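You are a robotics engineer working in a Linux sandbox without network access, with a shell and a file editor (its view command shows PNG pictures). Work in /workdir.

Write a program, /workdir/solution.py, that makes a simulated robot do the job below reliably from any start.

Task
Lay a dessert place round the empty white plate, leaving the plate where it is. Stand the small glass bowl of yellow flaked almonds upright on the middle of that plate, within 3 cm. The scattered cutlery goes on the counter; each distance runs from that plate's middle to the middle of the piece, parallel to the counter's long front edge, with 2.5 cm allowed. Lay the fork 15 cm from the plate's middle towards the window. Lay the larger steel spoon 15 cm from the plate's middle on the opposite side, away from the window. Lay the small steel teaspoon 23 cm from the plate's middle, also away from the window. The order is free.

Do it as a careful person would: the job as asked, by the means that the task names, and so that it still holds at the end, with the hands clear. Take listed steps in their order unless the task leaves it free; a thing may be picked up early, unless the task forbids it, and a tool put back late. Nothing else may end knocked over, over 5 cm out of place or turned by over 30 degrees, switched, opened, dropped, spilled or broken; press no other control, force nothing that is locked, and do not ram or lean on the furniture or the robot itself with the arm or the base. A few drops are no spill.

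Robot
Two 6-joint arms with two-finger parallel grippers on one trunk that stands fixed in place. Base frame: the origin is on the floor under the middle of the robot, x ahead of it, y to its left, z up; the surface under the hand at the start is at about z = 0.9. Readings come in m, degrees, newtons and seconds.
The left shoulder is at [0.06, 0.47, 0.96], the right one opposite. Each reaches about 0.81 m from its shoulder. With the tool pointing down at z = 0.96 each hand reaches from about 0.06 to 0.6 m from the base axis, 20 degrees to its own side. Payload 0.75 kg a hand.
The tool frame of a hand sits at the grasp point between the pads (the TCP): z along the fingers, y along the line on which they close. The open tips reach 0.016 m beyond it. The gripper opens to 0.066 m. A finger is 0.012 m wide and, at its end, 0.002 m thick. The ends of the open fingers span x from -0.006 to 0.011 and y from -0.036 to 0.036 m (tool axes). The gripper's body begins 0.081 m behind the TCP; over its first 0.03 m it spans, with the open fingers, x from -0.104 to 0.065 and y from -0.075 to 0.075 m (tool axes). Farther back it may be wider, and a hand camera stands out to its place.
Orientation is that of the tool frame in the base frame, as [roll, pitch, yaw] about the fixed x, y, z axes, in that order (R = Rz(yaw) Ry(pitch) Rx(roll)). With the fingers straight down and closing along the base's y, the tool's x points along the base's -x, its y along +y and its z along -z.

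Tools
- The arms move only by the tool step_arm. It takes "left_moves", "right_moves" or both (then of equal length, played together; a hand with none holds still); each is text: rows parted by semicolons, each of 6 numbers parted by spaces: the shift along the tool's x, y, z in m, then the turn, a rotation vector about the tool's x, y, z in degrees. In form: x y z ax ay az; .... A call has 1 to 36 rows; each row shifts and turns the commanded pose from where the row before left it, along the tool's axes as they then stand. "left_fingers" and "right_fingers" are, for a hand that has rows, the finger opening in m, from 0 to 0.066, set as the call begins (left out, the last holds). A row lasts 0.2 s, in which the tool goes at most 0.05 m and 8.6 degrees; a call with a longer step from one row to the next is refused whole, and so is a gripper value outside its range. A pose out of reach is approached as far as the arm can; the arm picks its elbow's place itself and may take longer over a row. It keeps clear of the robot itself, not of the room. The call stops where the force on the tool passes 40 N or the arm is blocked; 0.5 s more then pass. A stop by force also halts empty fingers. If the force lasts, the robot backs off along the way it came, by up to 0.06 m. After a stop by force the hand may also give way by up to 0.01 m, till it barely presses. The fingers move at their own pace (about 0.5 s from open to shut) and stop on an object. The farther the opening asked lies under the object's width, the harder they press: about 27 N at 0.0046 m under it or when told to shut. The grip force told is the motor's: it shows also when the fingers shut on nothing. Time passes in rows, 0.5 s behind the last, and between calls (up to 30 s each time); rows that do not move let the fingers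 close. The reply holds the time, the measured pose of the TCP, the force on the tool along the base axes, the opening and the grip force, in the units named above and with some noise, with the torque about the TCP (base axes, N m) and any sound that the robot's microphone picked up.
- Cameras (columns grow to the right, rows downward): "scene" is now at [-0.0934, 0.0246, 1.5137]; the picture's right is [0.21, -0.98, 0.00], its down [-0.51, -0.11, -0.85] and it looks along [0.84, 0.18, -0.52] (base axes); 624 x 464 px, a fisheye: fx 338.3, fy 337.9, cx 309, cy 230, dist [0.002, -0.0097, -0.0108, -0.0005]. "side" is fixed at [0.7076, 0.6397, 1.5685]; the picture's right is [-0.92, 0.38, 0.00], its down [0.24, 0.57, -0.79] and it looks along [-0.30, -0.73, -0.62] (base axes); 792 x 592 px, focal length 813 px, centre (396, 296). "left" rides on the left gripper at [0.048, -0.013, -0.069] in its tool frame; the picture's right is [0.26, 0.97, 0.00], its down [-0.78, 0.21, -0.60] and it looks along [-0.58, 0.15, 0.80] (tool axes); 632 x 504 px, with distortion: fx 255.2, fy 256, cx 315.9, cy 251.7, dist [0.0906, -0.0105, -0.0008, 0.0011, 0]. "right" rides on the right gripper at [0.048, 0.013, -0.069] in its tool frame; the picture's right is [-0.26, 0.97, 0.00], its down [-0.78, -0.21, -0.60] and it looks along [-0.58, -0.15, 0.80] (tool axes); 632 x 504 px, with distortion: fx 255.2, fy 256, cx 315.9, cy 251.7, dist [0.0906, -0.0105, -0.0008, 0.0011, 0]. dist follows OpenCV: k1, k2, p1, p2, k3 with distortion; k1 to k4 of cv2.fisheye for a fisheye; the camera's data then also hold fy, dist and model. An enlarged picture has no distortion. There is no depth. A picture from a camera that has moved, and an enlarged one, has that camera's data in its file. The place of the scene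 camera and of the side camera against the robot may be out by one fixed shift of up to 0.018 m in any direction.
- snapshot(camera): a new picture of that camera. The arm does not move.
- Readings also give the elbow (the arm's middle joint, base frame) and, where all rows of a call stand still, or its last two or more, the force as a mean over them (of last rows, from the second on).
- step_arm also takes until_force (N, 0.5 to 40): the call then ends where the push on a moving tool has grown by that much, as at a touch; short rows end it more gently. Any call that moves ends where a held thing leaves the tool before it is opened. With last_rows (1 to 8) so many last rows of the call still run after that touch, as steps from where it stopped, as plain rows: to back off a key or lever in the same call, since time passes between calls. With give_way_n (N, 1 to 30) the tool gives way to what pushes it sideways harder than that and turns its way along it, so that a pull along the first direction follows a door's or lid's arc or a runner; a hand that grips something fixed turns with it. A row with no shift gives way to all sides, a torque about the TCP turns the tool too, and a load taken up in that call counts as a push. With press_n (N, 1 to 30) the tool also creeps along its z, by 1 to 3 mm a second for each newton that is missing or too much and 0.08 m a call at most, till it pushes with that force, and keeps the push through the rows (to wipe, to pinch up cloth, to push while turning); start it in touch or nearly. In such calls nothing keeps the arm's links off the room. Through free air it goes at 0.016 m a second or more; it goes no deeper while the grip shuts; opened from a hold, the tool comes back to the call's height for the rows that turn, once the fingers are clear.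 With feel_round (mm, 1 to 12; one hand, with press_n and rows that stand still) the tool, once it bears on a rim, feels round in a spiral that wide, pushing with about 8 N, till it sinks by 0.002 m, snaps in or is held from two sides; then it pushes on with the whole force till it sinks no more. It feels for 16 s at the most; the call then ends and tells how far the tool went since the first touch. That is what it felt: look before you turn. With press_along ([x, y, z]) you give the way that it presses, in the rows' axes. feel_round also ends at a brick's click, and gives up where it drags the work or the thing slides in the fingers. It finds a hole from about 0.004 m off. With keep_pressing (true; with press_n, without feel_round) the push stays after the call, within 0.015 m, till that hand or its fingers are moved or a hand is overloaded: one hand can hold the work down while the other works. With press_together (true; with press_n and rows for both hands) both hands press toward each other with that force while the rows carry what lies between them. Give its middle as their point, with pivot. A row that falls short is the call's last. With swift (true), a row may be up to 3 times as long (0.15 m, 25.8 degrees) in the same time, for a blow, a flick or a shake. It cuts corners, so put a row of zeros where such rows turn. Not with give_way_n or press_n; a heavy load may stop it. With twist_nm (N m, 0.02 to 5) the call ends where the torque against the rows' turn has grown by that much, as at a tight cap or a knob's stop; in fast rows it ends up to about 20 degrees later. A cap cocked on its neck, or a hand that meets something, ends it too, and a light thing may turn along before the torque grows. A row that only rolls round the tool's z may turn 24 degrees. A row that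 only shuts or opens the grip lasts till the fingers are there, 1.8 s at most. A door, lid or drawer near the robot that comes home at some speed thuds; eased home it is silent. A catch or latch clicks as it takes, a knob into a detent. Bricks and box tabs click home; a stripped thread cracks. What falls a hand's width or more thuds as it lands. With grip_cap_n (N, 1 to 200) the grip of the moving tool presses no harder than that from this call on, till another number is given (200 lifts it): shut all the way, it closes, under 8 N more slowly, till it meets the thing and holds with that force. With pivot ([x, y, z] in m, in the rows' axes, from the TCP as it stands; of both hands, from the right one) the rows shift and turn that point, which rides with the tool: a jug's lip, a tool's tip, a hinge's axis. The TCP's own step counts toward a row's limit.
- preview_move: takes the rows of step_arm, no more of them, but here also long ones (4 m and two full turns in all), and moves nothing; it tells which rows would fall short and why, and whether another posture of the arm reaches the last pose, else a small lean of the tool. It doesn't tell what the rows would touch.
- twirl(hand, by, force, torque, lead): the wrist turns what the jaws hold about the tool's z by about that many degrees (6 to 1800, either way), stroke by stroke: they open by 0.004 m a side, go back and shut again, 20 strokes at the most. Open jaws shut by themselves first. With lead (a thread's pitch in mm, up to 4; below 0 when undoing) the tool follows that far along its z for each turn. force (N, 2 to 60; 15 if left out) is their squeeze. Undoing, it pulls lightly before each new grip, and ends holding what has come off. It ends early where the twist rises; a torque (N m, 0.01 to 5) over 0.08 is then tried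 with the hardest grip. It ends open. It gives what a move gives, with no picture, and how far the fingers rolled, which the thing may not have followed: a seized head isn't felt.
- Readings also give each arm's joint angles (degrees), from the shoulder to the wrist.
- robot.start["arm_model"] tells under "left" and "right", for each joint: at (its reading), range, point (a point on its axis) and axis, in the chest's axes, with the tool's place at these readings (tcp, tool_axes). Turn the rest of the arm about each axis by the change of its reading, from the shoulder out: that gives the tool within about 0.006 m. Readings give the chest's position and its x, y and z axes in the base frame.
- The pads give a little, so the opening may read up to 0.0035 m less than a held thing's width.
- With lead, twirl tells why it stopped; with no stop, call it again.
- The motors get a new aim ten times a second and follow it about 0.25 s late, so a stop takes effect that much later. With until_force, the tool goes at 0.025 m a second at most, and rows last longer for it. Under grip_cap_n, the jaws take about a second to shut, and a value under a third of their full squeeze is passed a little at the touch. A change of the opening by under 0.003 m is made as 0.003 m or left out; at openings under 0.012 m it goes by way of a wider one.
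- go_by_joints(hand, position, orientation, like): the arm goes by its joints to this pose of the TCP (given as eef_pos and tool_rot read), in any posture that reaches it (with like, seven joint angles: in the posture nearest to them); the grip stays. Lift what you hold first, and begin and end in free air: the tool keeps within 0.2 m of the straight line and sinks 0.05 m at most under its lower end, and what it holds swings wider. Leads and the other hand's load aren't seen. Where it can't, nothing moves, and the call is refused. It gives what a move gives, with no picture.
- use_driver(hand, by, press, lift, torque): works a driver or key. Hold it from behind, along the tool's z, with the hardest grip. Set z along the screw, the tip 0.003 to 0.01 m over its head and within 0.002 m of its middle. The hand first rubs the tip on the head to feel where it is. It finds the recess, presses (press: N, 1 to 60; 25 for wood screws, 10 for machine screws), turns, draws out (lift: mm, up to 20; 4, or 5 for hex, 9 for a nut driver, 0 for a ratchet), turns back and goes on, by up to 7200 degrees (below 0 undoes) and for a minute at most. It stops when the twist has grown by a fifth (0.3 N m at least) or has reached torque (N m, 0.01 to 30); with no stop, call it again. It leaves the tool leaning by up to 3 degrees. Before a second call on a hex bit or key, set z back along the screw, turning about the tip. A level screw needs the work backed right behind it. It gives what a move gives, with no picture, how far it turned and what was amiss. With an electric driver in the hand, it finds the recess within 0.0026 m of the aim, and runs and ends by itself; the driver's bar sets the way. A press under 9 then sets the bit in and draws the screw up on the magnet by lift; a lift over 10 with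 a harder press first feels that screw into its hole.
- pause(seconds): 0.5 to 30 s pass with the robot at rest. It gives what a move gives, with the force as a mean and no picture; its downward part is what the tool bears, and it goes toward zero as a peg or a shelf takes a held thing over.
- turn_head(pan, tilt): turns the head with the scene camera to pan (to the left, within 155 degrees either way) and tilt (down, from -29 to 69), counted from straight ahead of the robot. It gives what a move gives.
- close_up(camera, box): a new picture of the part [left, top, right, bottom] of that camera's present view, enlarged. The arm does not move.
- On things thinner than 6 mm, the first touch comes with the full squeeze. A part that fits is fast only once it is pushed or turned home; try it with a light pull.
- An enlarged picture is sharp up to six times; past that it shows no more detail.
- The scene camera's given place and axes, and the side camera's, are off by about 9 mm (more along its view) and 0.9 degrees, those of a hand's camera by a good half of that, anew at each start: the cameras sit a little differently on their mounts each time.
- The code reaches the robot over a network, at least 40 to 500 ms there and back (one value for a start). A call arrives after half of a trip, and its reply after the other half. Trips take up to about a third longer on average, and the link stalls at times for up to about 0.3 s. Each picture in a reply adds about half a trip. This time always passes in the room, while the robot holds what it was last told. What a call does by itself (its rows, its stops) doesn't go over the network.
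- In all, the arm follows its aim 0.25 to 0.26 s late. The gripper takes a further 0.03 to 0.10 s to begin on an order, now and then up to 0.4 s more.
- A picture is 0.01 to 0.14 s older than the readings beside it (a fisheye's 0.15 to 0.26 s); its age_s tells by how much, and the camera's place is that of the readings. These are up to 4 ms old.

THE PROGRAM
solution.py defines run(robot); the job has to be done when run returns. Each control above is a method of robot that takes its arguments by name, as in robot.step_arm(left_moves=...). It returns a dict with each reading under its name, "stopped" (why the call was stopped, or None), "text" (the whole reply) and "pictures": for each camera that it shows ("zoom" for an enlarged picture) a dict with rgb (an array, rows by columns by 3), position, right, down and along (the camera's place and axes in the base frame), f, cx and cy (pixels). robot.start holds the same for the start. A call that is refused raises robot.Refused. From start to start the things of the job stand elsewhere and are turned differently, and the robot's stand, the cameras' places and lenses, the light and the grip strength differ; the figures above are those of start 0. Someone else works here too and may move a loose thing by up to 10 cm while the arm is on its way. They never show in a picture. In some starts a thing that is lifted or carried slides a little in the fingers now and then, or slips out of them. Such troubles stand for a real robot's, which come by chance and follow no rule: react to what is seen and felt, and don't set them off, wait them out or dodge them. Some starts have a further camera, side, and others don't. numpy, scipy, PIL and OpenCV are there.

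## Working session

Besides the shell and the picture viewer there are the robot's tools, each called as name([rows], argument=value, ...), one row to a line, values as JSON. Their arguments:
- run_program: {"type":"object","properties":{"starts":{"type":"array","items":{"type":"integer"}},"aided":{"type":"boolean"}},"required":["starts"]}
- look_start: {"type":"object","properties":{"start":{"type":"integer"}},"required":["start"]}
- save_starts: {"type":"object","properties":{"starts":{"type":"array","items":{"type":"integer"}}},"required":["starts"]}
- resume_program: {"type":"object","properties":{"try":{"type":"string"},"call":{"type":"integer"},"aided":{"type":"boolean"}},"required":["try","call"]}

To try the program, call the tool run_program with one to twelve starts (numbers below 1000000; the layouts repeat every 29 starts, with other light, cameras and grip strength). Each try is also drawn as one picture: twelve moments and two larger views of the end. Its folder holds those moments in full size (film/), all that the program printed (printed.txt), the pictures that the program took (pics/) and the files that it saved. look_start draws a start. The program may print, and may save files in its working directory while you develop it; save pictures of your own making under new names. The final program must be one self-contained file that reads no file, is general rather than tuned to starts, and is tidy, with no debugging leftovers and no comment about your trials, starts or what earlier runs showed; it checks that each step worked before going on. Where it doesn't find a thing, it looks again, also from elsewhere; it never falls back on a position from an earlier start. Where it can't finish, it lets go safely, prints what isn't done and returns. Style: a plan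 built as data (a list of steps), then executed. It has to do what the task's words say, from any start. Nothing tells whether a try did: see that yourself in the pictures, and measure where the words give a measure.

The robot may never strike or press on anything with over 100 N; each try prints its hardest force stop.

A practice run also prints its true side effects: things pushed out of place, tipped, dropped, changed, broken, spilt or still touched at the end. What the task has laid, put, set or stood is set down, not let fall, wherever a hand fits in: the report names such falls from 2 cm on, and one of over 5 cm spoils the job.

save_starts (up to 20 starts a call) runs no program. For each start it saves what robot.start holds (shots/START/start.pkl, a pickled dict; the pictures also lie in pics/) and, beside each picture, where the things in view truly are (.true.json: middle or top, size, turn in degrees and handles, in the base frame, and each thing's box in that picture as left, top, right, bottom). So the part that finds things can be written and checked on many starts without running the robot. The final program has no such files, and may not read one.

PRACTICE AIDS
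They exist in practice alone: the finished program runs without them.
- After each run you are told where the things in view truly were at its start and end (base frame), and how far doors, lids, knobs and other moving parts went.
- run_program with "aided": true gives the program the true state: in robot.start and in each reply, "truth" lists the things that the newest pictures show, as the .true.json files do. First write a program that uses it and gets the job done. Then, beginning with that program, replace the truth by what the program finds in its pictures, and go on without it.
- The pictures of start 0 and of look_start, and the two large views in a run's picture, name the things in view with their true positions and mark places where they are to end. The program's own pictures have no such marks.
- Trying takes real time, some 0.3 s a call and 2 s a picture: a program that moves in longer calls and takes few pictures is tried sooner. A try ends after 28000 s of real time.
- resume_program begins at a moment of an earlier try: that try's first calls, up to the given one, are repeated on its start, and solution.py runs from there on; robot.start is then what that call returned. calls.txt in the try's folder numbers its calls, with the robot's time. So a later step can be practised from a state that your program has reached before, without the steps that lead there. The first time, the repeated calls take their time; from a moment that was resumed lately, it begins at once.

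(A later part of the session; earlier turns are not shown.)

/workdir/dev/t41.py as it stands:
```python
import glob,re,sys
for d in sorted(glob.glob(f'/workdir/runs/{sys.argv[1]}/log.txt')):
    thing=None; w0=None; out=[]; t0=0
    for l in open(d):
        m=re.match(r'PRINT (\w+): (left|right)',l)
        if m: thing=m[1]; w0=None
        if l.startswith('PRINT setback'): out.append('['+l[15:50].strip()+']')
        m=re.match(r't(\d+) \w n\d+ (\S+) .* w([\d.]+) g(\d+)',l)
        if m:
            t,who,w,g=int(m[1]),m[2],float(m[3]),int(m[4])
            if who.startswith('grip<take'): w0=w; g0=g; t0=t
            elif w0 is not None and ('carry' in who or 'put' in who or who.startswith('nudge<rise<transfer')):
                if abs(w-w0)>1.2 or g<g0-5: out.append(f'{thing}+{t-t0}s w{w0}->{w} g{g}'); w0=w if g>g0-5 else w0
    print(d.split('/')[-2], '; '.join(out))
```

```bash
cd /workdir; sed -n 900,1240p dev/main.py
```

```text
def misplaced(places, front, share):
    """The things that are not seen within this share of their allowance."""
    goals = goals_for(places, front)
    return [name for name in SETTING if name not in places or apart(places[name], goals[name]) > share * ALLOWED[name]]


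class Clutter(Chart):
    """Where the survey shows the sharp outlines of things that have no part in the job."""

    def __init__(self, survey, front, places):
        for name, pose in places.items():
            survey = survey.without(np.vstack([circle(radius, z) + (x, y, 0) for x, y, radius, top in posts(name, pose)
                                               for z in (COUNTER_Z, top)]))
        super().__init__(survey, SURVEY_BOX, 0.001)
        dx, dy = (cv2.Sobel(blur(self.shade, 0.7), -1, *order) for order in ((0, 1), (1, 0)))
        clear_view = cv2.erode(np.uint8(self.seen), np.ones((19, 19))) > 0
        on_counter = clear_view & self.behind(front, 0.025)
        usual = np.median(blur(dx * dx + dy * dy, 4)[on_counter])
        outlines = on_counter & (np.hypot(blur(dx * dx - dy * dy, 4), blur(2 * dx * dy, 4)) > 2.9 * usual)
        self.distance = self.cell * cv2.distanceTransform(np.uint8(~outlines), cv2.DIST_L2, 3)

    def crowding(self, tools, opening):
        """How closely the hand comes to clutter at each of these poses, from 0 to 1."""
        points = np.vstack(hand_points(opening)) @ tools[:, :3, :3].transpose(0, 2, 1) + tools[:, None, :3, 3]
        cells = np.clip((points[..., :2] - self.low) / self.cell, 0, np.subtract(self.distance.shape, 1)).astype(int)
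        near = np.clip(1 - self.distance[cells[..., 0], cells[..., 1]] / 0.04, 0, 1)
        return (near * np.clip((CLUTTER_TOP - points[..., 2]) / 0.03, 0, 1)).max(1)


class Planner:
    """Builds the list of transfers, following in `places` where the things will lie on the way."""

    def __init__(self, arms, front, places, clutter, failures):
        self.arms, self.clutter, self.failures = arms, clutter, failures
        self.places, self.goals = dict(places), goals_for(places, front)
        askew = [name for name in PIECES
                 if name in places and abs(wrapped(yaw_of(places[name]) - yaw_of(front))) > MOST_ASKEW]
        waiting = [name for name in places if name in misplaced(places, front, 0.8) + askew]
        in_the_way = [other for other in PIECES if other in places and not all(
            room_for(name, self.goals[name], {other: places[other]}, 0.008) for name in waiting if name != other)]
        self.waiting = [name for name in SETTING if name in waiting + in_the_way]

    def distrust(self, name, tools):
        """How often the thing has failed to be moved by a hand turned like each of these poses."""
        return sum(np.sum(tools[:, :3, :3] * (failed.source @ failed.grasp)[:3, :3], axis=(1, 2)) > 2.98
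                   for failed in self.failures if failed.thing == name)

    def transfer(self, name, source, goal):
        """The easiest way for one arm to take a thing from source to goal, or None."""
        obstacles, best = posts_without(self.places, name), None
        for holds, arm in itertools.product(HOLDS[name], self.arms):
            to_beat = best.cost - holds.cost if best else np.inf
            if to_beat <= 0:
                continue
            ends = source @ holds.poses, goal @ holds.poses
            costs = [arm.strain(ends[0]) + holds.taking_costs + 0.3 * self.distrust(name, ends[0]),
                     arm.strain(ends[1]) + holds.laying_costs]
            if costs[0].min() + costs[1].min() >= to_beat:
                continue
            costs = [cost + 8 * self.clutter.crowding(tools, holds.opening) for cost, tools in zip(costs, ends)]
            grasp, release = (next((k for k in np.argsort(cost) if cost[k] < to_beat
                                    and hand_fits(tools[k], holds.opening, obstacles)), None)
                              for cost, tools in zip(costs, ends))
            if grasp is not None and release is not None and costs[0][grasp] + costs[1][release] < to_beat:
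                best = Transfer(name, arm, holds.opening, source, holds.poses[grasp], goal, holds.poses[release],
                                holds.cost + costs[0][grasp] + costs[1][release])
        return best

    def off_the_goals(self, name, pose):
        return room_for(name, pose, {**self.goals, "plate": self.places["plate"]}, 0.015)

    def first_legs(self, name):
        """Transfers to the free places, within reach of both arms, where a thing can wait on its way."""
        for spot, yaw in itertools.product(RELAY_SPOTS, np.radians([0] if name == "bowl" else [0, 60, -60])):
            pose = lying(spot, yaw)
            if room_for(name, pose, self.places, 0.025) and self.off_the_goals(name, pose):
                if leg := self.transfer(name, self.places[name], pose):
                    yield leg

    def route(self, name):
        """The transfers that bring a thing to its goal: one, or two by way of a free place."""
        if not room_for(name, self.goals[name], self.places, 0.008):
            return None
        direct = self.transfer(name, self.places[name], self.goals[name])
        if direct and direct.cost < EASY:
            return [direct]
        routes = [[direct], *([leg, self.transfer(name, leg.goal, self.goals[name])] for leg in self.first_legs(name))]
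        return min(filter(all, routes), default=None,
                   key=lambda route: sum(1 + leg.cost + 3 * apart(leg.source, leg.goal) for leg in route))

    def next_route(self):
        """The first route that is easy, or else the easiest."""
        routes = {}
        for route in filter(None, map(self.route, self.waiting)):
            routes[max(leg.cost for leg in route)] = route
            if min(routes) < EASY:
                break
        return routes[min(routes)] if routes else None

    def plan(self):
        """The transfers that finish the job, as far as it can be done, in an order that finds each goal free."""
        plan = []
        while route := self.next_route():
            plan += route
            self.waiting.remove(route[-1].thing)
            self.places[route[-1].thing] = route[-1].goal
        if plan:
            return plan
        asides = (leg for name in self.waiting if not self.off_the_goals(name, self.places[name])
                  for leg in self.first_legs(name))
        return sorted(asides, key=lambda leg: leg.cost)[:1]


# ---------------------------------------------------------------- doing it

HEAD_POSES = [{"pan": -5, "tilt": 44}, {"pan": 5, "tilt": 48}, {"pan": -15, "tilt": 40}]
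# Squares of the head's view that cover the counter, as (right, down) slopes of their middles.
TILES = [(u, 0.19) for u in spread(0.72, 0.36)] + [(u, -0.16) for u in (-0.54, -0.18, 0.18, 0.54)]
TILE_HALF = 0.19
# Places from which the hands search the counter for what the head does not find.
LOOKOUTS = {"left": [(0.24, 0.3), (0.44, 0.3), (0.44, 0.06), (0.24, 0.06)],
            "right": [(0.24, -0.44), (0.48, -0.44), (0.48, -0.19), (0.24, -0.19)]}
LOOKOUT_Z = COUNTER_Z + 0.17
CARRY_HEIGHT, CARRY_CLEARANCE = 0.026, 0.015
ON_EDGE = 0.003       # a handle that leaves the fingers less open than this is held by its faces


def lifts_along(way, name, hold, obstacles):
    """How much each waypoint has to be raised for the hand and the thing in it to pass over the obstacles."""
    own = posts(name, np.eye(4))
    points = np.vstack([placed(np.linalg.inv(hold), own[:, :3] * [1, 1, 0]), *hand_points(0.01)])
    widths = np.pad(own[:, 2:3], ((0, len(points) - len(own)), (0, 0)))
    lifts = []
    for pose in way:
        at = placed(pose, points)
        near = gaps(at, obstacles) < widths + 0.02
        lifts.append(np.max(near * (obstacles[:, 3] + CARRY_CLEARANCE - at[:, 2:]), initial=0))
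    return ndimage.uniform_filter1d(ndimage.maximum_filter1d(lifts, 7), 3)


class Waiter:
    """Keeps what is known of the counter and carries the plan out."""

    def __init__(self, robot):
        self.robot = robot
        self.arms = [Arm(robot, side) for side in PARKED]
        self.survey = self.head_error = self.front = None
        self.places, self.failures = {}, []

    def tile(self, middle):
        """An enlarged, undistorted square of the head camera's view."""
        fisheye = self.robot.start["pictures"]["scene"]
        outline = middle + TILE_HALF * np.array([(u, v) for u in (-1, 0, 1) for v in (-1, 0, 1)])
        lens = np.array([[fisheye["f"], 0, fisheye["cx"]], [0, fisheye["fy"], fisheye["cy"]], [0, 0, 1]])
        grid = cv2.fisheye.distortPoints(outline[None], lens, np.array(fisheye["dist"], float)).reshape(3, 3, 2)
        box = grid[0, :, 0].max(), grid[:, 0, 1].max(), grid[2, :, 0].min(), grid[:, 2, 1].min()
        return View.of(self.robot.close_up(camera="scene", box=[round(side) for side in box])["pictures"]["zoom"])

    def photograph(self):
        for arm in self.arms:
            arm.park()
        return stitch([self.tile(middle) for middle in TILES])

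    def find_counter(self):
        """Take the first survey, set the head camera's pose right and find the counter's front edge."""
        for head in HEAD_POSES:
            self.robot.turn_head(**head)
            survey = self.photograph()
            self.head_error = head_error(survey, [arm.snapshot() for arm in self.arms])
            self.survey = survey.moved(self.head_error)
            self.front = Edges(self.survey, SURVEY_BOX).front_edge()
            if self.front is not None:
                return self.find_places()
        raise Setback("the counter's front edge is not to be seen")

    def survey_again(self):
        self.survey = self.photograph().moved(self.head_error)
        self.find_places()

    def find_places(self):
        """Find the things in the survey; the hands look from close by for any that it does not show clearly."""
        self.places = find_things(self.survey, SURVEY_BOX, self.front, {})
        for arm in self.arms:
            for spot in LOOKOUTS[arm.side]:
                if len(self.places) < len(THINGS):
                    arm.go(lying(spot, z=LOOKOUT_Z) @ FINGERS_DOWN)
                    box = box_round(np.add(spot, (0.08, 0)), 0.28)
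                    self.places = find_things(arm.look(self.survey), box, self.front, self.places)
            arm.park()
        self.places = find_things(self.survey, SURVEY_BOX, self.front, self.places, FAINT_PIECE_FIT)

    def plate_shift(self):
        """How far the plate has moved since the survey, if the head sees enough of its rim."""
        middle = self.places["plate"][:3, 3]
        view = self.tile((self.survey.pixels(middle) - self.survey.centre) / self.survey.focal).moved(self.head_error)
        rings = Edges(view, box_round(middle, 0.24), COUNTER_Z + PLATE_RIM).rings(PLATE_RADIUS, 0.3)
        return (rings[0][1] - middle) * [1, 1, 0] if rings else np.zeros(3)

    def close_in(self, step):
        """Bring the open fingers towards the thing along their own axis, watching it. Gives its pose."""
        arm, name, source = step.arm, step.thing, step.source
        back = -(source @ step.grasp)[:3, 2]
        hover = shifted(source @ step.grasp, 0.16 * back)
        arm.go(shifted(hover, max(SAFE_Z - hover[2, 3], 0) * UP), fingers=OPEN)
        arm.look(self.survey, self.places.get("bowl"))
        last = 0.04 * back if name == "bowl" else 0.035 * UP
        for offset, opening in ((0.1 * back, OPEN), (0.065 * back, OPEN), (last, step.opening)):
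            arm.go(shifted(source @ step.grasp, offset), 0.012, opening)
            source = find_near(arm.look(self.survey, self.places.get("bowl")), name, source)
            if source is None:
                raise Setback(f"the {name} is not where it was")
        return source

    def take(self, step):
        """Grip the thing. Gives the tool's pose at the grip, and its error from the planned hold."""
        arm, name = step.arm, step.thing
        tool = self.close_in(step) @ step.grasp
        if name == "bowl":
            arm.go(shifted(tool, -0.014 * tool[:3, 2]), 0.008)
            arm.settle(tool, 0.004)
            if np.linalg.norm(arm.pose()[:3, 3] - tool[:3, 3]) > 0.011:
                raise Setback(f"the {arm.side} hand does not get down to the bowl's wall")
        else:
            arm.settle(shifted(tool, 0.014 * UP), 0.006)
            touch = arm.sink_to_touch(tool[:3, 3] - 0.018 * UP)
            if touch is None or touch > tool[2, 3] + 0.018:
                raise Setback(f"the {arm.side} hand does not feel the counter beside the {name}")
        arm.grip(GENTLE_SQUEEZE if name == "bowl" else FULL_SQUEEZE)
        if not arm.holds_something():
            raise Setback(f"the fingers missed the {name}")
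        if name in PIECES and arm.opening() < ON_EDGE:
            raise Setback(f"the {name} has rolled on to its edge in the fingers")
        # The pinch draws the thing sideways to the fingers, so only the rest of the error remains.
        error = tool[:3, :3].T @ (arm.pose()[:3, 3] - tool[:3, 3]) * [1, 0, 1]
        return arm.pose(), frame(error)

    def carry(self, step, hold, tool):
        """Carry the thing low to above `tool`, round tall things, in short calls that keep the height."""
        arm, obstacles = step.arm, posts_without(self.places, step.thing)
        start, end = arm.pose(), shifted(tool, CARRY_HEIGHT * UP)
        ways = [arm.way(start, end, 0.012)]
        for detour in (0.12, 0.2):
            corner = shifted(end, -detour * self.front[:3, 0])
            ways.append(arm.way(start, corner, 0.012) + arm.way(corner, end, 0.012))
        way, lifts = min(((way, lifts_along(way, step.thing, hold, obstacles)) for way in ways),
                         key=lambda route: route[1].max() + 0.0005 * len(route[0]))
        way = [shifted(pose, lift * UP) for pose, lift in zip(way, lifts)]
        arm.rise(lifts[0])
        for first in range(0, len(way), 2):
            arm.follow(way[first:first + 2])
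            if not arm.holds_something():
                raise Setback(f"the {step.thing} slipped from the fingers")

    def put(self, step, hold, tool):
        """Lower the thing until it rests."""
        arm = step.arm
        arm.look(self.survey, arm.pose() @ np.linalg.inv(hold) if step.thing == "bowl" else self.places.get("bowl"))
        arm.settle(shifted(tool, max(arm.pose()[2, 3] - tool[2, 3], 0.02) * UP), 0.006)
        arm.sink_to_touch(tool[:3, 3] - 0.005 * UP)

    def let_go(self, step):
        step.arm.release(step.opening)
        step.arm.rise(0.045)

    def put_back(self, step, hold, taken_at):
        """Return a thing that is still in the fingers to where it was taken, or at least lower it."""
        if step.arm.holds_something():
            with suppress(Setback):
                self.carry(step, hold, taken_at)
        if step.arm.holds_something():
            step.arm.sink_to_touch(np.append(step.arm.pose()[:2, 3], taken_at[2, 3] - 0.015))

    def transfer(self, step):
        arm = step.arm
        try:
            taken_at, error = self.take(step)
            hold = step.release @ error
            try:
                arm.rise(CARRY_HEIGHT + (0.006 if step.thing == "bowl" else 0))
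                self.carry(step, hold, step.goal @ hold)
                goal = shifted(step.goal, self.plate_shift()) if on_plate(step.goal) else step.goal
                if apart(goal, step.goal) > 0.02:
                    raise Setback("the plate has moved")
                self.put(step, hold, goal @ hold)
            except Setback:
                self.put_back(step, hold, taken_at)
                raise
        finally:
            self.let_go(step)

    def execute(self, plan):
        """Carry the steps out, each checked by a new survey."""
        for step in plan:
            print(f"{step.thing}: {step.arm.side} hand, to x {step.goal[0, 3]:.3f}, y {step.goal[1, 3]:.3f}")
            expected = {**self.places, step.thing: step.goal}
            try:
                self.transfer(step)
            except Setback:
                self.failures.append(step)
                raise
            self.survey_again()
            if any(name not in self.places or apart(self.places[name], pose) > 0.012 for name, pose in expected.items()):
                return

    def build_plan(self):
        if "plate" not in self.places:
            return []
        clutter = Clutter(self.survey, self.front, self.places)
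        return Planner(self.arms, self.front, self.places, clutter, self.failures).plan()

    def lay_place(self):
        """Plan and work, and plan anew whenever the counter is not as the plan expects."""
        look = self.find_counter
        for _ in range(MOST_PLANS):
            try:
                if look:
                    look()
                look = None
                plan = self.build_plan()
                if not plan:
                    return
                self.execute(plan)
            except Setback as setback:
                print(f"setback: {setback}")
                look = self.find_counter if self.front is None else self.survey_again
        if look:
            with suppress(Setback):
                look()


def run(robot):
    waiter = Waiter(robot)
    waiter.lay_place()
    undone = misplaced(waiter.places, waiter.front, 1.0) if "plate" in waiter.places else list(SETTING)
    print(f"not done, as not seen in place: {', '.join(undone)}" if undone else "done: the place is laid")
```

```bash
cd /workdir; cat dev/debug.py | head -120; ls runs | tail -30; for s in 70 72; do echo == $s; grep -n -i "bowl" runs/020_start$s/printed.txt | head -20; done
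```

```text
# ---- debug hooks (dev only)
import pickle as _pickle, time as _time, traceback as _tb, sys as _sys
_LOG = open("log.txt", "w")
_KEEP = []
def _log(*a):
    print(*a, file=_LOG, flush=True)
np.set_printoptions(precision=1, suppress=True, linewidth=220)
def _who():
    f = _sys._getframe(2); out = []
    while f and len(out) < 4:
        n = f.f_code.co_name
        if not n.startswith("_") and not n.startswith("<"): out.append(n)
        f = f.f_back
    return "<".join(out)
def _rpy(p):
    return np.degrees(to_rotvec(p[:3, :3] @ FINGERS_DOWN[:3, :3]))
_command = Arm.command
def _cmd(self, aims, *a, **k):
    try:
        return _command(self, aims, *a, **k)
    finally:
        r = self.reading; s = self.side
        _KEEP.append(("cmd", s, _who(), list(aims), self.aim, self.read_pose(), r[s + "_joint angles"], self.opening(), r["time"], r[s + "_ft_force"], r[s + "_torque"], r["text"]))
        _log("t%.0f %s n%d %s aim %s lag %s rotlag %s true %s rot %s w%.1f g%.0f F%s %s" % (r["time"], s[0], len(aims), _who(), self.aim[:3, 3] * 1000,
             (self.read_pose()[:3, 3] - self.aim[:3, 3]) * 1000, np.degrees(to_rotvec(self.read_pose()[:3, :3] @ self.aim[:3, :3].T)), self.pose()[:3, 3] * 1000, _rpy(self.pose()), 1000 * self.opening(), r[s + "_grip_force"], np.array(r[s + "_ft_force"]), r["stopped"] or ""))
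        if "sound" in r["text"] or "hear" in r["text"]: _log("   TEXT", r["text"][-200:].replace("\n", " | "))
Arm.command = _cmd
_N = [0]
_snapshot = Arm.snapshot
def _snap(self):
    m = self.mount; v = _snapshot(self); _N[0] += 1; self._last = v
    if m is not self.mount: _log("   MOUNT", self.side, round(self.mount.score, 2), self.mount.pose[:3, 3] * 1000)
    return v
Arm.snapshot = _snap
_look = Arm.look
def _lk(self, *a, **k):
    t = _time.process_time(); v = _look(self, *a, **k)
    _log("   LOOK #%d %s %s shift %s turn %s true %s  %.1fs" % (_N[0], _who(), "n%d" % _FIX[0] if _FIX[0] else "FAILED", self.shift_error * 1000, np.degrees(to_rotvec(self.turn_error)), self.pose()[:3, 3] * 1000, _time.process_time() - t))
    _KEEP.append(("look", _N[0], self.side, _who(), vars(v if v is not None else self._last), v is not None, self.pose(), self.opening()))
    return v
Arm.look = _lk
_find_near = find_near
def find_near(view, name, pose, *a, **k):
    r = _find_near(view, name, pose, *a, **k)
    _log("   NEAR", name, None if r is None else ((r[:3, 3] - pose[:3, 3]) * 1000, round(math.degrees(wrapped(yaw_of(r) - yaw_of(pose))), 1), 'rock', round(math.degrees(r[2, 1]))))
    _KEEP.append(("near", _N[0], name, pose, r))
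    return r
_look_round = Waiter.find_places
def _lr(self, *a, **k):
    r = _look_round(self, *a, **k)
    _log("SURVEY", {n: (p[:3, 3] * 1000).round().tolist() + [round(math.degrees(yaw_of(p)))] + ([round(math.degrees(p[2, 1]))] if p[2, 1] else []) for n, p in self.places.items()})
    v = dict(vars(self.survey)); v["rgb"] = cv2.imencode(".jpg", v["rgb"], [1, 97])[1]
    _KEEP.append(("survey", v, dict(self.places), self.front))
    return r
Waiter.find_places = _lr
_ps = Waiter.plate_shift
def _ps2(self):
    r = _ps(self); _log("   PLATESHIFT", r * 1000); return r
Waiter.plate_shift = _ps2
_locate = locate
_FIX = [None]
def locate(*a, **k):
    r = _locate(*a, **k); _FIX[0] = None if r is None else len(r[1]); return r
_print = print
def print(*a, **k):
    _print(*a, **k)
    if "file" not in k: _print("PRINT", *a, file=_LOG, flush=True)
_run = run
def run(robot):
    _KEEP.append(("start", {k: v for k, v in robot.start.items() if k != "pictures"}))
    try:
        _run(robot)
    except Exception:
        _log(_tb.format_exc()); raise
    finally:
        _pickle.dump(_KEEP, open("keep.pkl", "wb"))

_take = Waiter.take
def _tk(self, step):
    r = _take(self, step); _log("   TAKEN", step.thing, "error", (_TOOL[0][:3, :3].T @ (r[0][:3, 3] - _TOOL[0][:3, 3])) * 1000, "dz %.1f" % (1000 * (r[0][2, 3] - _TOOL[0][2, 3])),
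        "rot", np.degrees(to_rotvec(_TOOL[0][:3, :3].T @ r[0][:3, :3])), "w%.1f" % (1000 * step.arm.opening())); return r
Waiter.take = _tk
_close_in = Waiter.close_in
_TOOL = [None]
def _ci(self, step):
    r = _close_in(self, step); _TOOL[0] = r @ step.grasp; return r
Waiter.close_in = _ci
018_start45
018_start49
018_start50
018_start51
018_start52
018_start53
018_start54
018_start55
018_start56
018_start57
019_start58
019_start59
019_start60
019_start61
019_start62
019_start63
019_start64
019_start65
019_start66
019_start67
020_start60
020_start68
020_start69
020_start70
020_start71
020_start72
020_start73
020_start74
020_start75
020_start77
== 70
1:bowl: right hand, to x 0.410, y -0.035
2:bowl: left hand, to x 0.534, y 0.250
4:bowl: left hand, to x 0.534, y 0.251
== 72
2:bowl: right hand, to x 0.340, y 0.070
7:bowl: right hand, to x 0.340, y 0.070
8:bowl: left hand, to x 0.539, y 0.091
```

```bash
cd /workdir/dev; PYTHONPATH=. python t41.py '0[12][0789]_*' 2>&1 | cut -c1-260 | tail -80
```

```text
017_start32 
017_start36 spoon+4s w7.0->0.0 g26; [the right arm stopped: stopped in r]
017_start40 
018_start45 fork+2s w6.9->8.2 g0; fork+3s w6.9->0.0 g24; [the left arm stopped: stopped in ro]; fork+12s w6.9->0.0 g25; [the left arm stopped: stopped in ro]; fork+6s w6.9->8.3 g0; fork+7s w6.9->0.0 g26; [the left arm stopped: stopped in ro]; teaspoon+3s w5.5-
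018_start49 
018_start50 
018_start51 
018_start52 
018_start53 teaspoon+4s w5.6->0.0 g25; [the right arm stopped: stopped in r]
018_start54 
018_start55 
018_start56 
018_start57 
019_start58 [the spoon is not where it was]
019_start59 
019_start60 
019_start61 
019_start62 
019_start63 fork+7s w6.7->8.1 g0; fork+8s w6.7->0.0 g23; [the left arm stopped: stopped in ro]
019_start64 spoon+1s w6.7->8.2 g0; [the teaspoon is not where it was]
019_start65 
019_start66 
019_start67 spoon+5s w7.2->0.0 g13; [the right arm stopped: stopped in r]
020_start60 
020_start68 
020_start69 spoon+27s w7.3->1.4 g33
020_start70 bowl+3s w2.7->0.0 g0; [the left arm stopped: stopped in ro]
020_start71 
020_start72 bowl+4s w3.6->0.0 g25; [the right arm stopped: stopped in r]; [the teaspoon is not where it was]
020_start73 [the fork is not where it was]
020_start74 [the fork is not where it was]
020_start75 
020_start77 spoon+6s w7.0->0.0 g24; [the right arm stopped: stopped in r]
```

```bash
cd /workdir; for s in 70 72; do echo == $s; grep -n -B8 -A8 "stopped in" runs/020_start$s/log.txt | cut -c1-330 | head -60; done
```

```text
== 70
76-t121 l n2 follow<go<close_in<take aim [ 415.7   33.5 1003.9] lag [-0.3  0.  -9.7] rotlag [0.9 0.8 0.2] true [416.   39.1 994.9] rot [-16.8  -1.7  10. ] w40.0 g0 F[ 12.6 -13.6   5.7] 
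77-   LOOK #11 close_in<take<transfer<execute n93 shift [0.3 5.5 0.6] turn [ 1.9  0.5 -2.6] true [415.7  39.  994.8]  0.5s
78-   NEAR bowl (array([ 0.2, -0.8,  0. ]), 0.0, 'rock', 0)
79-t123 l n5 follow<go<take<transfer aim [418.2  24.8 969.5] lag [0.5 1.  7.6] rotlag [-0.5 -0.5 -0. ] true [419.   31.3 977.7] rot [-17.6  -2.5   9.6] w40.0 g0 F[ 2.4 -1.5  6.4] 
80-t124 l n4 follow<go<settle<take aim [418.2  20.  938.8] lag [0.2 1.9 4.3] rotlag [-0.  -0.1 -0.3] true [418.7  27.4 943.7] rot [-15.4  -1.1   9.7] w40.0 g0 F[-11.4  13.6  -1.3] 
81-t128 l n6 grip<take<transfer<execute aim [418.2  20.  938.8] lag [1.2 0.7 1.9] rotlag [-0.   0.  -0.1] true [419.7  26.2 941.3] rot [-15.4  -1.    9.9] w2.7 g14 F[-11.   12.   -0.6] 
82-   TAKEN bowl error [-0.7  1.1  5.6] dz -5.7 rot [-0.6  0.3 -0. ] w2.7
83-t129 l n3 nudge<rise<transfer<execute aim [418.2  20.  970.8] lag [  0.8   1.  -25. ] rotlag [ 2.   1.6 -0. ] true [419.3  26.5 946.4] rot [-15.9  -1.4  10. ] w2.7 g14 F[ 9.4 -9.7 -6.4] 
84:t131 l n3 nudge<rise<transfer<execute aim [419.2  19.4 976.1] lag [0. 0. 0.] rotlag [0. 0. 0.] true [419.5  24.9 976.7] rot [-18.3  -2.7   9.7] w0.0 g0 F[-7.5  9.2 -4. ] stopped in row 3 (left hand): the held thing left the tool; the commanded pose is now the measured one
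85-t133 l n3 release<let_go<transfer<execute aim [419.2  19.4 976.1] lag [0.  0.1 0.1] rotlag [0. 0. 0.] true [419.5  25.  976.8] rot [-18.3  -2.7   9.7] w40.0 g0 F[-6.2  7.5 -4.4] 
86-t134 l n4 nudge<rise<let_go<transfer aim [ 419.2   19.4 1021.1] lag [  0.6  -1.1 -19.3] rotlag [ 1.6  1.  -0.1] true [ 420.1   23.8 1002.4] rot [-20.4  -4.1   9.4] w40.0 g0 F[ 1.7 -1.4 -7.8] 
87-t135 l n2 nudge<rise<let_go<transfer aim [ 419.2   19.4 1040.5] lag [  0.5  -1.3 -19.2] rotlag [ 1.5  1.  -0.1] true [ 420.    23.6 1021.9] rot [-22.2  -5.1   9.3] w40.0 g0 F[ 2.1 -1.1 -8.5] 
88:PRINT setback: the left arm stopped: stopped in row 3 (left hand): the held thing left the tool; the commanded pose is now the measured one
89-t139 l n17 follow<go<park<photograph aim [ 279.5  441.3 1179.2] lag [ 2.1  2.9 -5.8] rotlag [-1.2  0.7  0.1] true [ 281.6  444.2 1173.4] rot [ -3.2   0.1 -35. ] w66.0 g0 F[ 4.4 -2.  -5.8] 
90-t152 l n2 follow<go<park<find_places aim [ 277.9  437.1 1165.8] lag [ 0.7  2.1 -1.3] rotlag [-1.1  0.5  0.1] true [ 278.6  439.2 1164.5] rot [  0.1  -0.1 -35. ] w66.0 g0 F[10.6 -0.2  9.6] 
91-SURVEY {'plate': [534.0, 251.0, 900.0, 0], 'bowl': [432.0, -36.0, 900.0, 0], 'fork': [333.0, 227.0, 900.0, -76], 'spoon': [277.0, 15.0, 900.0, 70], 'teaspoon': [467.0, -303.0, 900.0, -31]}
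92-PRINT bowl: left hand, to x 0.534, y 0.251
93-t163 l n15 follow<go<close_in<take aim [ 401.6   53.3 1102.1] lag [-0.4  1.8  8.3] rotlag [-0.6 -0.8 -0.2] true [ 401.2   55.1 1110.4] rot [-15.4  -3.1  19.4] w66.0 g0 F[-17.8  20.5 -14.5] 
94-   LOOK #12 close_in<take<transfer<execute n199 shift [0.6 6.1 1.4] turn [ 1.9  0.5 -2.4] true [ 401.8   61.2 1111.8]  0.5s
95-t166 l n7 follow<go<close_in<take aim [ 407.7   31.9 1033.4] lag [  1.4  -1.4 -14.3] rotlag [0.9 0.7 0. ] true [ 409.7   36.6 1020.5] rot [-14.   -1.6  20.3] w66.0 g0 F[ 8.5 -9.  -2.1] 
96-   LOOK #13 close_in<take<transfer<execute n113 shift [0.9 5.5 0.8] turn [ 1.9  0.5 -2.5] true [ 410.    36.  1019.9]  0.5s
== 72
71-   LOOK #11 close_in<take<transfer<execute n24 shift [-0.7  4.6  2.5] turn [-1.4 -1.  -2.3] true [ 625.3 -315.9  984.2]  0.4s
72-   NEAR bowl (array([-0.8,  0.2,  0. ]), 0.0, 'rock', 0)
73-t122 r n4 follow<go<take<transfer aim [ 633.9 -317.9  955. ] lag [-0.8 -1.1  0.5] rotlag [-1.  -0.2  0.2] true [ 632.4 -314.4  958. ] rot [-15.1 -18.3  98.5] w40.0 g0 F[6.4 1.9 7.3] 
74-t124 r n2 follow<go<settle<take aim [ 640.  -316.6  944.1] lag [-4.1 -2.7 -3.6] rotlag [-1.2  0.5 -0.1] true [ 635.2 -314.7  943. ] rot [-14.9 -17.5  98.6] w40.0 g0 F[-21.6  -6.2  -1.9] 
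75-t125 r n2 follow<go<settle<take aim [ 643.3 -314.9  948.1] lag [-3.4 -3.7 -4.9] rotlag [-1.4  0.6 -0.3] true [ 639.2 -314.   945.7] rot [-15.5 -18.1  98.6] w40.0 g0 F[-26.3  -7.3  -3.4] 
76-t129 r n6 grip<take<transfer<execute aim [ 643.3 -314.9  948.1] lag [-2.2 -2.2 -6.7] rotlag [-1.2  0.6  0. ] true [ 640.4 -312.5  943.9] rot [-15.3 -18.3  98.9] w3.6 g14 F[2.6 0.2 2.9] 
77-   TAKEN bowl error [-0.2 -0.7  3.6] dz -3.1 rot [-0.1 -0.  -0.1] w3.6
78-t131 r n3 nudge<rise<transfer<execute aim [ 643.3 -314.9  980.1] lag [ -2.2  -2.3 -35.9] rotlag [-1.9  3.3 -0. ] true [ 640.4 -312.6  946.7] rot [-15.4 -18.4  98.8] w3.6 g14 F[ -0.8   0.3 -11.4] 
79:t133 r n3 nudge<rise<transfer<execute aim [ 642.9 -316.3  978.6] lag [0. 0. 0.] rotlag [0. 0. 0.] true [ 642.2 -311.7  981.1] rot [-17.5 -21.4  98.5] w0.0 g25 F[2.1 1.3 1.7] stopped in row 3 (right hand): the held thing left the tool; the commanded pose is now the measured one
80-t135 r n3 release<let_go<transfer<execute aim [ 642.9 -316.3  978.6] lag [ 0.   0.  -0.1] rotlag [0. 0. 0.] true [ 642.2 -311.7  981. ] rot [-17.5 -21.4  98.5] w40.0 g0 F[2.9 0.3 1.3] 
81-t136 r n4 nudge<rise<let_go<transfer aim [ 642.9 -316.3 1023.6] lag [  0.9  -0.2 -21.2] rotlag [-0.6  2.1 -0.1] true [ 643.1 -311.9 1004.9] rot [-19.  -23.3  98.2] w40.0 g0 F[ -1.7  -0.2 -10.8] 
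82-t137 r n2 nudge<rise<let_go<transfer aim [ 642.9 -316.3 1044.7] lag [  0.2  -0.9 -21.5] rotlag [-0.8  2.2 -0. ] true [ 642.4 -312.6 1025.7] rot [-20.5 -24.9  98. ] w40.0 g0 F[ 6.2  2.3 -4.7] 
83:PRINT setback: the right arm stopped: stopped in row 3 (right hand): the held thing left the tool; the commanded pose is now the measured one
84-t142 r n19 follow<go<park<photograph aim [ 279.8 -469.1 1181.5] lag [ 0.6 -0.7 -0.6] rotlag [ 0.6 -0.3  0.4] true [ 280.4 -469.8 1180.9] rot [-1.7 -1.3 25.3] w66.1 g0 F[9.  1.5 5.5] 
85-SURVEY {'plate': [539.0, 91.0, 900.0, 0], 'bowl': [751.0, -283.0, 900.0, 0], 'fork': [534.0, 241.0, 900.0, 1], 'spoon': [371.0, -110.0, 900.0, 71], 'teaspoon': [487.0, -463.0, 900.0, -29]}
86-PRINT teaspoon: right hand, to x 0.540, y -0.139
87-t172 r n13 follow<go<close_in<take aim [ 436.2 -433.6 1070.9] lag [-2.7 -0.5  6.3] rotlag [ 0.5 -0.9  0.1] true [ 433.5 -434.1 1077.2] rot [ -4.  -17.8 -29.5] w66.1 g0 F[-3.4 -1.4  1.2] 
88-   LOOK #12 close_in<take<transfer<execute n229 shift [4.2 0.7 6.1] turn [-1.5 -1.4 -2.2] true [ 437.7 -433.4 1083.3]  0.5s
89-t175 r n7 follow<go<close_in<take aim [ 451.5 -443.5 1000.8] lag [0.1 0.8 9.7] rotlag [ 0.3 -1.4 -0.1] true [ 455.8 -442.  1016.6] rot [ -4.9 -18.1 -29.3] w66.1 g0 F[2.1 1.7 7.5] 
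90-   LOOK #13 close_in<take<transfer<execute n185 shift [4.  1.3 5.3] turn [-1.5 -1.1 -1.7] true [ 455.6 -441.4 1015.8]  0.5s
91-   NEAR teaspoon (array([0., 0., 0.]), -0.4, 'rock', 0)
```

```bash
cd /workdir; grep -h "TAKEN bowl" runs/01[6-9]_*/log.txt runs/020_*/log.txt -H | sed 's/runs\///; s/\/log.txt://' | cut -c1-160
```

```text
016_start34   TAKEN bowl error [-0.6 -0.4  0.3] dz -0.2 rot [-0.2 -0.3 -0.2] w3.1
016_start34   TAKEN bowl error [ 2.4 -0.   0.6] dz -0.6 rot [-0.3  0.3 -0.2] w2.7
016_start35   TAKEN bowl error [-0.7 -1.1  2.3] dz -1.9 rot [ 0.1 -0.1 -0.1] w2.9
016_start35   TAKEN bowl error [-1.1  1.5  0.4] dz 0.8 rot [-0.  -0.  -0.2] w3.2
016_start36   TAKEN bowl error [-0.9  0.9  1.9] dz -1.3 rot [-0.7 -0.  -0.2] w3.6
016_start36   TAKEN bowl error [0.  1.4 0.2] dz 0.3 rot [-0.4 -0.   0.1] w3.1
016_start37   TAKEN bowl error [-1.5  0.5 -0.3] dz 0.9 rot [ 0.3 -0.2  0.3] w3.1
016_start37   TAKEN bowl error [-0.6 -0.6  0.2] dz -0.4 rot [-0.   0.2  0.1] w2.9
016_start38   TAKEN bowl error [0.7 0.3 2.6] dz -2.5 rot [-0.1 -0.   0.1] w2.6
016_start38   TAKEN bowl error [ 0.5 -1.   2.4] dz -2.6 rot [ 0.2  0.1 -0.3] w3.2
016_start39   TAKEN bowl error [2.  0.8 3.6] dz -4.1 rot [-0.1  0.5  0.3] w3.8
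016_start42   TAKEN bowl error [-1.5 -0.2  3.5] dz -3.0 rot [ 0.  -0.2  0. ] w2.9
016_start42   TAKEN bowl error [ 0.3  1.3 -2.1] dz 2.4 rot [-0.1 -0.4 -0.3] w3.1
016_start44   TAKEN bowl error [0.3 0.2 1.5] dz -1.3 rot [-0.1 -0.1  0. ] w3.2
016_start44   TAKEN bowl error [-0.8  0.2  0.8] dz -0.3 rot [ 0.1 -0.1  0.1] w3.2
016_start46   TAKEN bowl error [0.5 1.3 3. ] dz -3.2 rot [-0.3  0.2 -0.1] w3.2
016_start46   TAKEN bowl error [-0.7  0.   1.8] dz -1.3 rot [-0.2 -0.  -0. ] w3.6
016_start47   TAKEN bowl error [0.2 0.1 3. ] dz -2.4 rot [ 0.  -0.2  0.3] w3.7
017_start32   TAKEN bowl error [-0.3  1.5  1.9] dz -2.0 rot [-0.1  0.1  0.1] w3.2
017_start32   TAKEN bowl error [1.5 0.3 2.6] dz -2.6 rot [ 0.3  0.5 -0.1] w3.4
017_start36   TAKEN bowl error [-1.4 -1.   1.6] dz -0.1 rot [-0.1 -0.1  0.2] w3.9
017_start40   TAKEN bowl error [-1.3  1.1  1.3] dz -0.2 rot [-0.3  0.1  0. ] w4.0
018_start45   TAKEN bowl error [-0.9  0.2  1.5] dz -0.9 rot [-0.3 -0.4 -0.1] w3.9
018_start45   TAKEN bowl error [-1.  -1.   0.1] dz 0.2 rot [ 0.2 -0.1  0.3] w3.4
018_start49   TAKEN bowl error [-0.7 -1.4  2.8] dz -1.6 rot [-0.2 -0.2  0.2] w3.6
018_start50   TAKEN bowl error [ 2.4 -0.1  2.6] dz -3.1 rot [-0.3  0.4  0.8] w4.0
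018_start51   TAKEN bowl error [-0.3  0.2  2.6] dz -2.1 rot [-0.1 -0.  -0.2] w3.5
018_start52   TAKEN bowl error [-0.7  0.3  3.9] dz -3.5 rot [-0.2 -0.2  0.1] w3.7
018_start52   TAKEN bowl error [0.1 0.3 3.3] dz -3.0 rot [-0.1  0.   0.1] w2.8
018_start53   TAKEN bowl error [-0.9  1.9  1.9] dz -0.9 rot [-0.4 -0.3 -0.3] w3.3
018_start54   TAKEN bowl error [ 0.4 -1.2  4.5] dz -4.6 rot [ 0.5 -0.  -0.2] w2.7
018_start54   TAKEN bowl error [3.2 0.5 3.3] dz -3.5 rot [-0.1  0.5 -0.1] w3.7
018_start55   TAKEN bowl error [-0.5  2.7  0.6] dz 0.5 rot [-0.7 -0.5  0.1] w2.8
018_start56   TAKEN bowl error [-0.2  2.   1.5] dz -0.4 rot [-0.   0.2  0.1] w3.6
018_start56   TAKEN bowl error [ 1.4 -1.2  3.8] dz -3.5 rot [-0.1  0.6 -0.1] w2.7
018_start57   TAKEN bowl error [-0.5  0.4  2.8] dz -2.3 rot [-0.5 -0.1  0.2] w3.0
018_start57   TAKEN bowl error [ 1.1 -0.4  3.4] dz -3.2 rot [0.  0.3 0. ] w2.6
019_start58   TAKEN bowl error [-1.7  1.2  1.8] dz -0.5 rot [-0.1 -0.2 -0.1] w3.8
019_start58   TAKEN bowl error [ 0.  -1.6  1.9] dz -1.4 rot [ 0.1  0.1 -0.2] w3.6
019_start59   TAKEN bowl error [ 0.2 -0.2  3.6] dz -2.8 rot [-0.   0.   0.4] w3.4
019_start59   TAKEN bowl error [ 1.6 -0.3  1.1] dz -1.0 rot [0.1 0.5 0.1] w2.8
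019_start61   TAKEN bowl error [0.4 0.6 2.2] dz -2.1 rot [-0.1  0.5  0.3] w3.5
019_start61   TAKEN bowl error [ 0.2 -0.6 -0.5] dz 0.6 rot [ 0.2 -0.1  0.1] w3.2
019_start62   TAKEN bowl error [-0.5  0.8  2.1] dz -1.6 rot [-0.2 -0.2  0.1] w2.6
019_start62   TAKEN bowl error [1.2 0.6 3.1] dz -3.0 rot [-0.2  0.2 -0. ] w2.6
019_start63   TAKEN bowl error [-1.9  2.1  1.7] dz -0.0 rot [-0.1 -0.6 -0.1] w4.1
019_start63   TAKEN bowl error [0.9 0.1 5.1] dz -4.8 rot [-0.   0.5 -0.1] w3.3
019_start64   TAKEN bowl error [0.1 0.4 2.7] dz -2.4 rot [ 0.1 -0.4 -0. ] w2.7
019_start64   TAKEN bowl error [-1.4  1.3  1.4] dz -0.3 rot [-0.1 -0.2 -0.1] w2.9
019_start65   TAKEN bowl error [-1.   0.   2.5] dz -1.4 rot [-0.1 -0.2  0.2] w4.1
019_start66   TAKEN bowl error [-0.8  0.6  1.8] dz -1.1 rot [ 0.1 -0.1 -0.3] w4.0
019_start66   TAKEN bowl error [1.  0.2 4.1] dz -4.0 rot [-0.2  0.1  0. ] w3.4
019_start67   TAKEN bowl error [0.8 0.4 2. ] dz -1.7 rot [ 0.1 -0.2 -0.1] w3.6
019_start67   TAKEN bowl error [ 0.6 -0.5  3.3] dz -2.9 rot [-0.2  0.2  0.3] w2.8
020_start60   TAKEN bowl error [ 0.3 -0.   2.5] dz -2.0 rot [0.4 0.2 0.4] w3.7
020_start60   TAKEN bowl error [-2.3  2.2  1.1] dz 0.7 rot [ 0.3 -0.3 -0.4] w3.7
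020_start68   TAKEN bowl error [0.5 0.3 1.9] dz -1.2 rot [-0.3 -0.1  0.3] w3.6
020_start69   TAKEN bowl error [-1.2  1.   1.4] dz -0.4 rot [-0.2  0.1 -0.2] w3.6
020_start70   TAKEN bowl error [-0.7 -0.4  1.7] dz -0.8 rot [-0.1 -0.  -0.1] w4.0
020_start70   TAKEN bowl error [-0.7  1.1  5.6] dz -5.7 rot [-0.6  0.3 -0. ] w2.7
020_start70   TAKEN bowl error [-0.6  1.4  5.7] dz -5.9 rot [-0.5 -0.   0.1] w3.7
020_start71   TAKEN bowl error [ 0.9 -0.9  2.7] dz -2.1 rot [ 0.3 -0.1  0.2] w3.5
020_start72   TAKEN bowl error [-0.2 -0.7  3.6] dz -3.1 rot [-0.1 -0.  -0.1] w3.6
020_start72   TAKEN bowl error [0.1 1.5 3.2] dz -3.1 rot [-0.2  0.4  0.1] w3.1
020_start72   TAKEN bowl error [ 0.4 -1.4  2. ] dz -1.5 rot [ 0.1 -0.1  0.1] w2.8
020_start73   TAKEN bowl error [-1.4  1.   2.6] dz -1.3 rot [-0.2 -0.3 -0.4] w4.0
020_start73   TAKEN bowl error [-1.1 -0.   1.5] dz -0.6 rot [-0.2 -0.1  0.3] w4.0
020_start74   TAKEN bowl error [-1.  -0.5  3. ] dz -2.3 rot [-0.2 -0.2  0.3] w3.8
020_start74   TAKEN bowl error [-1.  -1.   2.8] dz -2.4 rot [0.1 0.1 0.1] w2.6
020_start75   TAKEN bowl error [ 2.2 -1.   3.7] dz -3.8 rot [ 0.5  0.  -0.1] w2.8
020_start75   TAKEN bowl error [-0.7 -0.3  1.3] dz -0.7 rot [-0.   0.3  0.2] w3.9
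020_start77   TAKEN bowl error [-1.  -1.6  1.1] dz 0.1 rot [-0.2 -0.4 -0.1] w3.2
020_start77   TAKEN bowl error [ 0.5 -0.6  3.3] dz -2.9 rot [-0.1  0.1 -0.2] w3.2
```

```bash
cd /workdir; ls runs/020_start72 runs/020_start72/film; sed -n 1,14p runs/020_start72/printed.txt; grep -n "SURVEY" runs/020_start72/log.txt | cut -c1-260; cat dev/sv.py; cat dev/mont.py
```

```text
runs/020_start72:
calls.txt
film
film.png
keep.pkl
log.txt
pics
printed.txt
solution.py

runs/020_start72/film:
00_0s.png
01_45s.png
02_68s.png
03_85s.png
04_123s.png
05_145s.png
06_219s.png
07_259s.png
08_331s.png
09_389s.png
10_484s.png
11_537s.png
fork: left hand, to x 0.539, y 0.241
bowl: right hand, to x 0.340, y 0.070
setback: the right arm stopped: stopped in row 3 (right hand): the held thing left the tool; the commanded pose is now the measured one
teaspoon: right hand, to x 0.540, y -0.139
setback: the teaspoon is not where it was
teaspoon: right hand, to x 0.540, y -0.139
bowl: right hand, to x 0.340, y 0.070
bowl: left hand, to x 0.539, y 0.091
spoon: right hand, to x 0.540, y -0.059
done: the place is laid
5:SURVEY {'plate': [539.0, 91.0, 900.0, 0], 'bowl': [690.0, -307.0, 900.0, 0], 'fork': [368.0, 152.0, 900.0, -75], 'spoon': [371.0, -110.0, 900.0, 71], 'teaspoon': [487.0, -463.0, 900.0, -29]}
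60:SURVEY {'plate': [538.0, 91.0, 900.0, 0], 'bowl': [690.0, -307.0, 900.0, 0], 'fork': [533.0, 241.0, 900.0, 1], 'spoon': [371.0, -110.0, 900.0, 71], 'teaspoon': [487.0, -463.0, 900.0, -30]}
85:SURVEY {'plate': [539.0, 91.0, 900.0, 0], 'bowl': [751.0, -283.0, 900.0, 0], 'fork': [534.0, 241.0, 900.0, 1], 'spoon': [371.0, -110.0, 900.0, 71], 'teaspoon': [487.0, -463.0, 900.0, -29]}
104:SURVEY {'plate': [539.0, 91.0, 900.0, 0], 'bowl': [751.0, -283.0, 900.0, 0], 'fork': [534.0, 241.0, 900.0, 1], 'spoon': [371.0, -110.0, 900.0, 71], 'teaspoon': [516.0, -525.0, 900.0, -29, 17]}
165:SURVEY {'plate': [539.0, 91.0, 900.0, 0], 'bowl': [751.0, -283.0, 900.0, 0], 'fork': [534.0, 241.0, 900.0, 1], 'spoon': [371.0, -110.0, 900.0, 71], 'teaspoon': [544.0, -139.0, 900.0, 1]}
234:SURVEY {'plate': [539.0, 91.0, 900.0, 0], 'bowl': [353.0, 80.0, 900.0, 0], 'fork': [534.0, 241.0, 900.0, 1], 'spoon': [371.0, -110.0, 900.0, 71], 'teaspoon': [544.0, -139.0, 900.0, 1]}
281:SURVEY {'plate': [538.0, 91.0, 900.0, 0], 'bowl': [536.0, 89.0, 907.0, 0], 'fork': [534.0, 241.0, 900.0, 1], 'spoon': [371.0, -110.0, 900.0, 71], 'teaspoon': [544.0, -139.0, 900.0, 1]}
340:SURVEY {'plate': [538.0, 91.0, 900.0, 0], 'bowl': [536.0, 89.0, 907.0, 0], 'fork': [534.0, 241.0, 900.0, 1], 'spoon': [542.0, -53.0, 901.0, 0, 17], 'teaspoon': [544.0, -139.0, 900.0, 1]}
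import sys,cv2,numpy as np,main as M
from mont import load
def surveys(K):
    out=[]
    for k in K:
        if k[0]=='survey':
            v=dict(k[1]); v['rgb']=cv2.imdecode(v['rgb'],1); out.append((M.View(**v),k[2],k[3]))
    return out
if __name__=='__main__':
    S=surveys(load(sys.argv[1])); ims=[]
    box=((0.2,-0.55),(0.82,0.55))
    for i in map(int,sys.argv[2:]):
        v,P,f=S[i]; c=M.Chart(v,box,0.0012); im=(255*(v.colours(np.dstack(np.broadcast_arrays(c.x,c.y,0.9)))/255.)**0.7).astype('uint8')[...,::-1].copy()
        for n,p in P.items():
            a=c.cells(p[:3,3]); cv2.circle(im,(int(a[1]),int(a[0])),3,(0,0,255),-1)
        ims.append(im[::-1,::-1])
    cv2.imwrite('v.png',np.vstack(ims))
import sys,pickle,cv2,numpy as np
def load(run): return pickle.load(open(f'/workdir/runs/{run}/keep.pkl','rb'))
if __name__=='__main__':
    K=load(sys.argv[1]); ids=[int(a) for a in sys.argv[2:]]
    ims={k[1]:k[4]['rgb'] for k in K if k[0]=='look'}
    out=[]
    for i in ids:
        im=(255*(ims[i]/255.)**0.7).astype('uint8')[...,::-1].copy(); cv2.putText(im,str(i),(5,25),0,0.9,(0,255,255),2); out.append(im)
    n=3 if len(out)>4 else 2
    while len(out)%n: out.append(out[0]*0)
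    m=np.vstack([np.hstack(out[i:i+n]) for i in range(0,len(out),n)])
    if n==3: m=cv2.resize(m,None,fx=0.8,fy=0.8,interpolation=cv2.INTER_AREA)
    cv2.imwrite('/workdir/dev/v.png',m)
```

View /workdir/runs/020_start72/film.png

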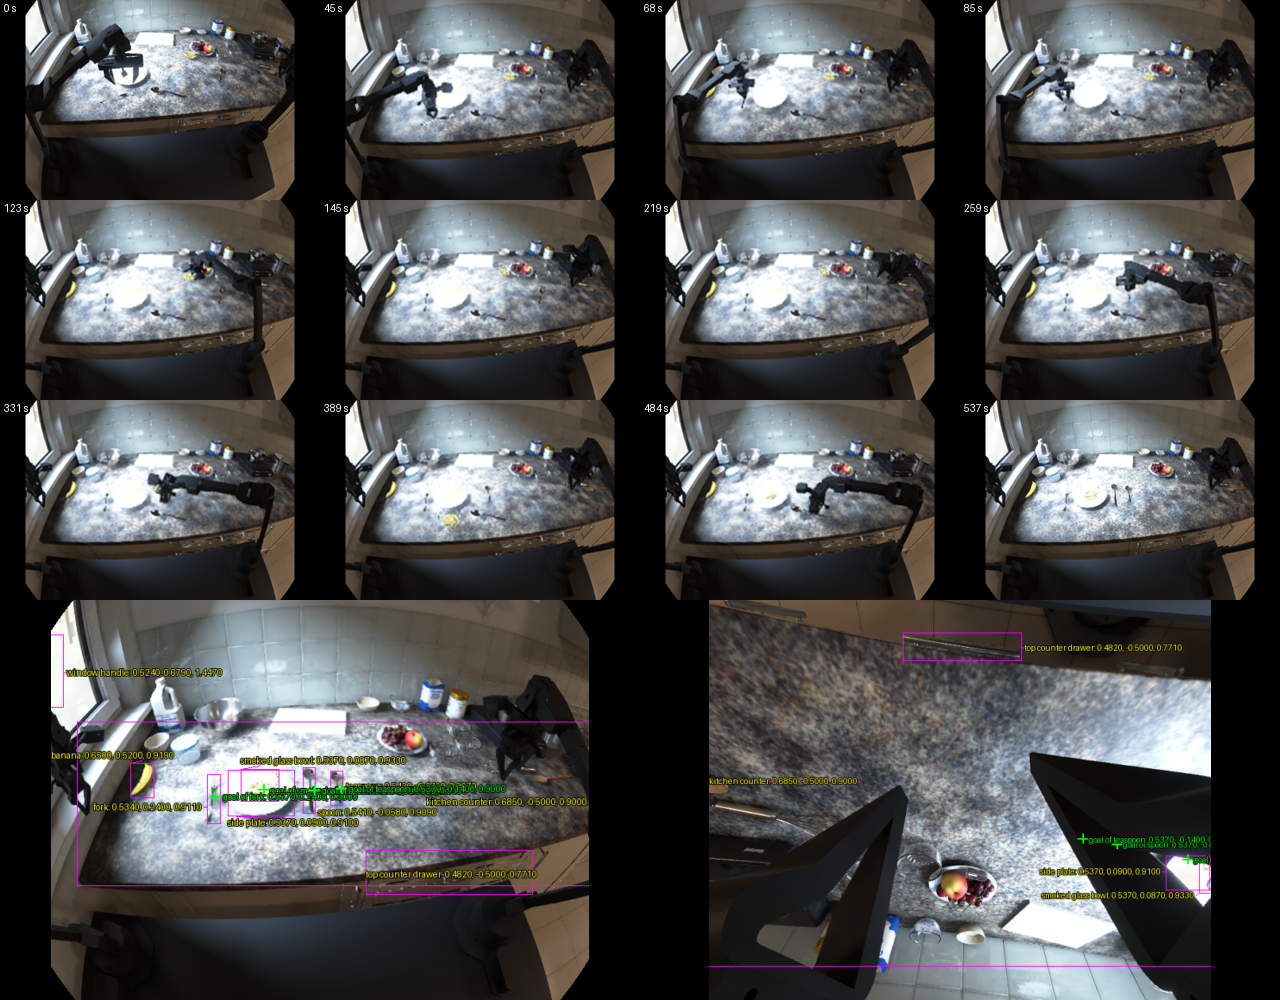

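```bash
cd /workdir/dev; PYTHONPATH=. python sv.py 020_start72 1 2
```

```text
Traceback (most recent call last):
  File "/workdir/dev/sv.py", line 1, in <module>
    import sys,cv2,numpy as np,main as M
ModuleNotFoundError: No module named 'cv2'
```

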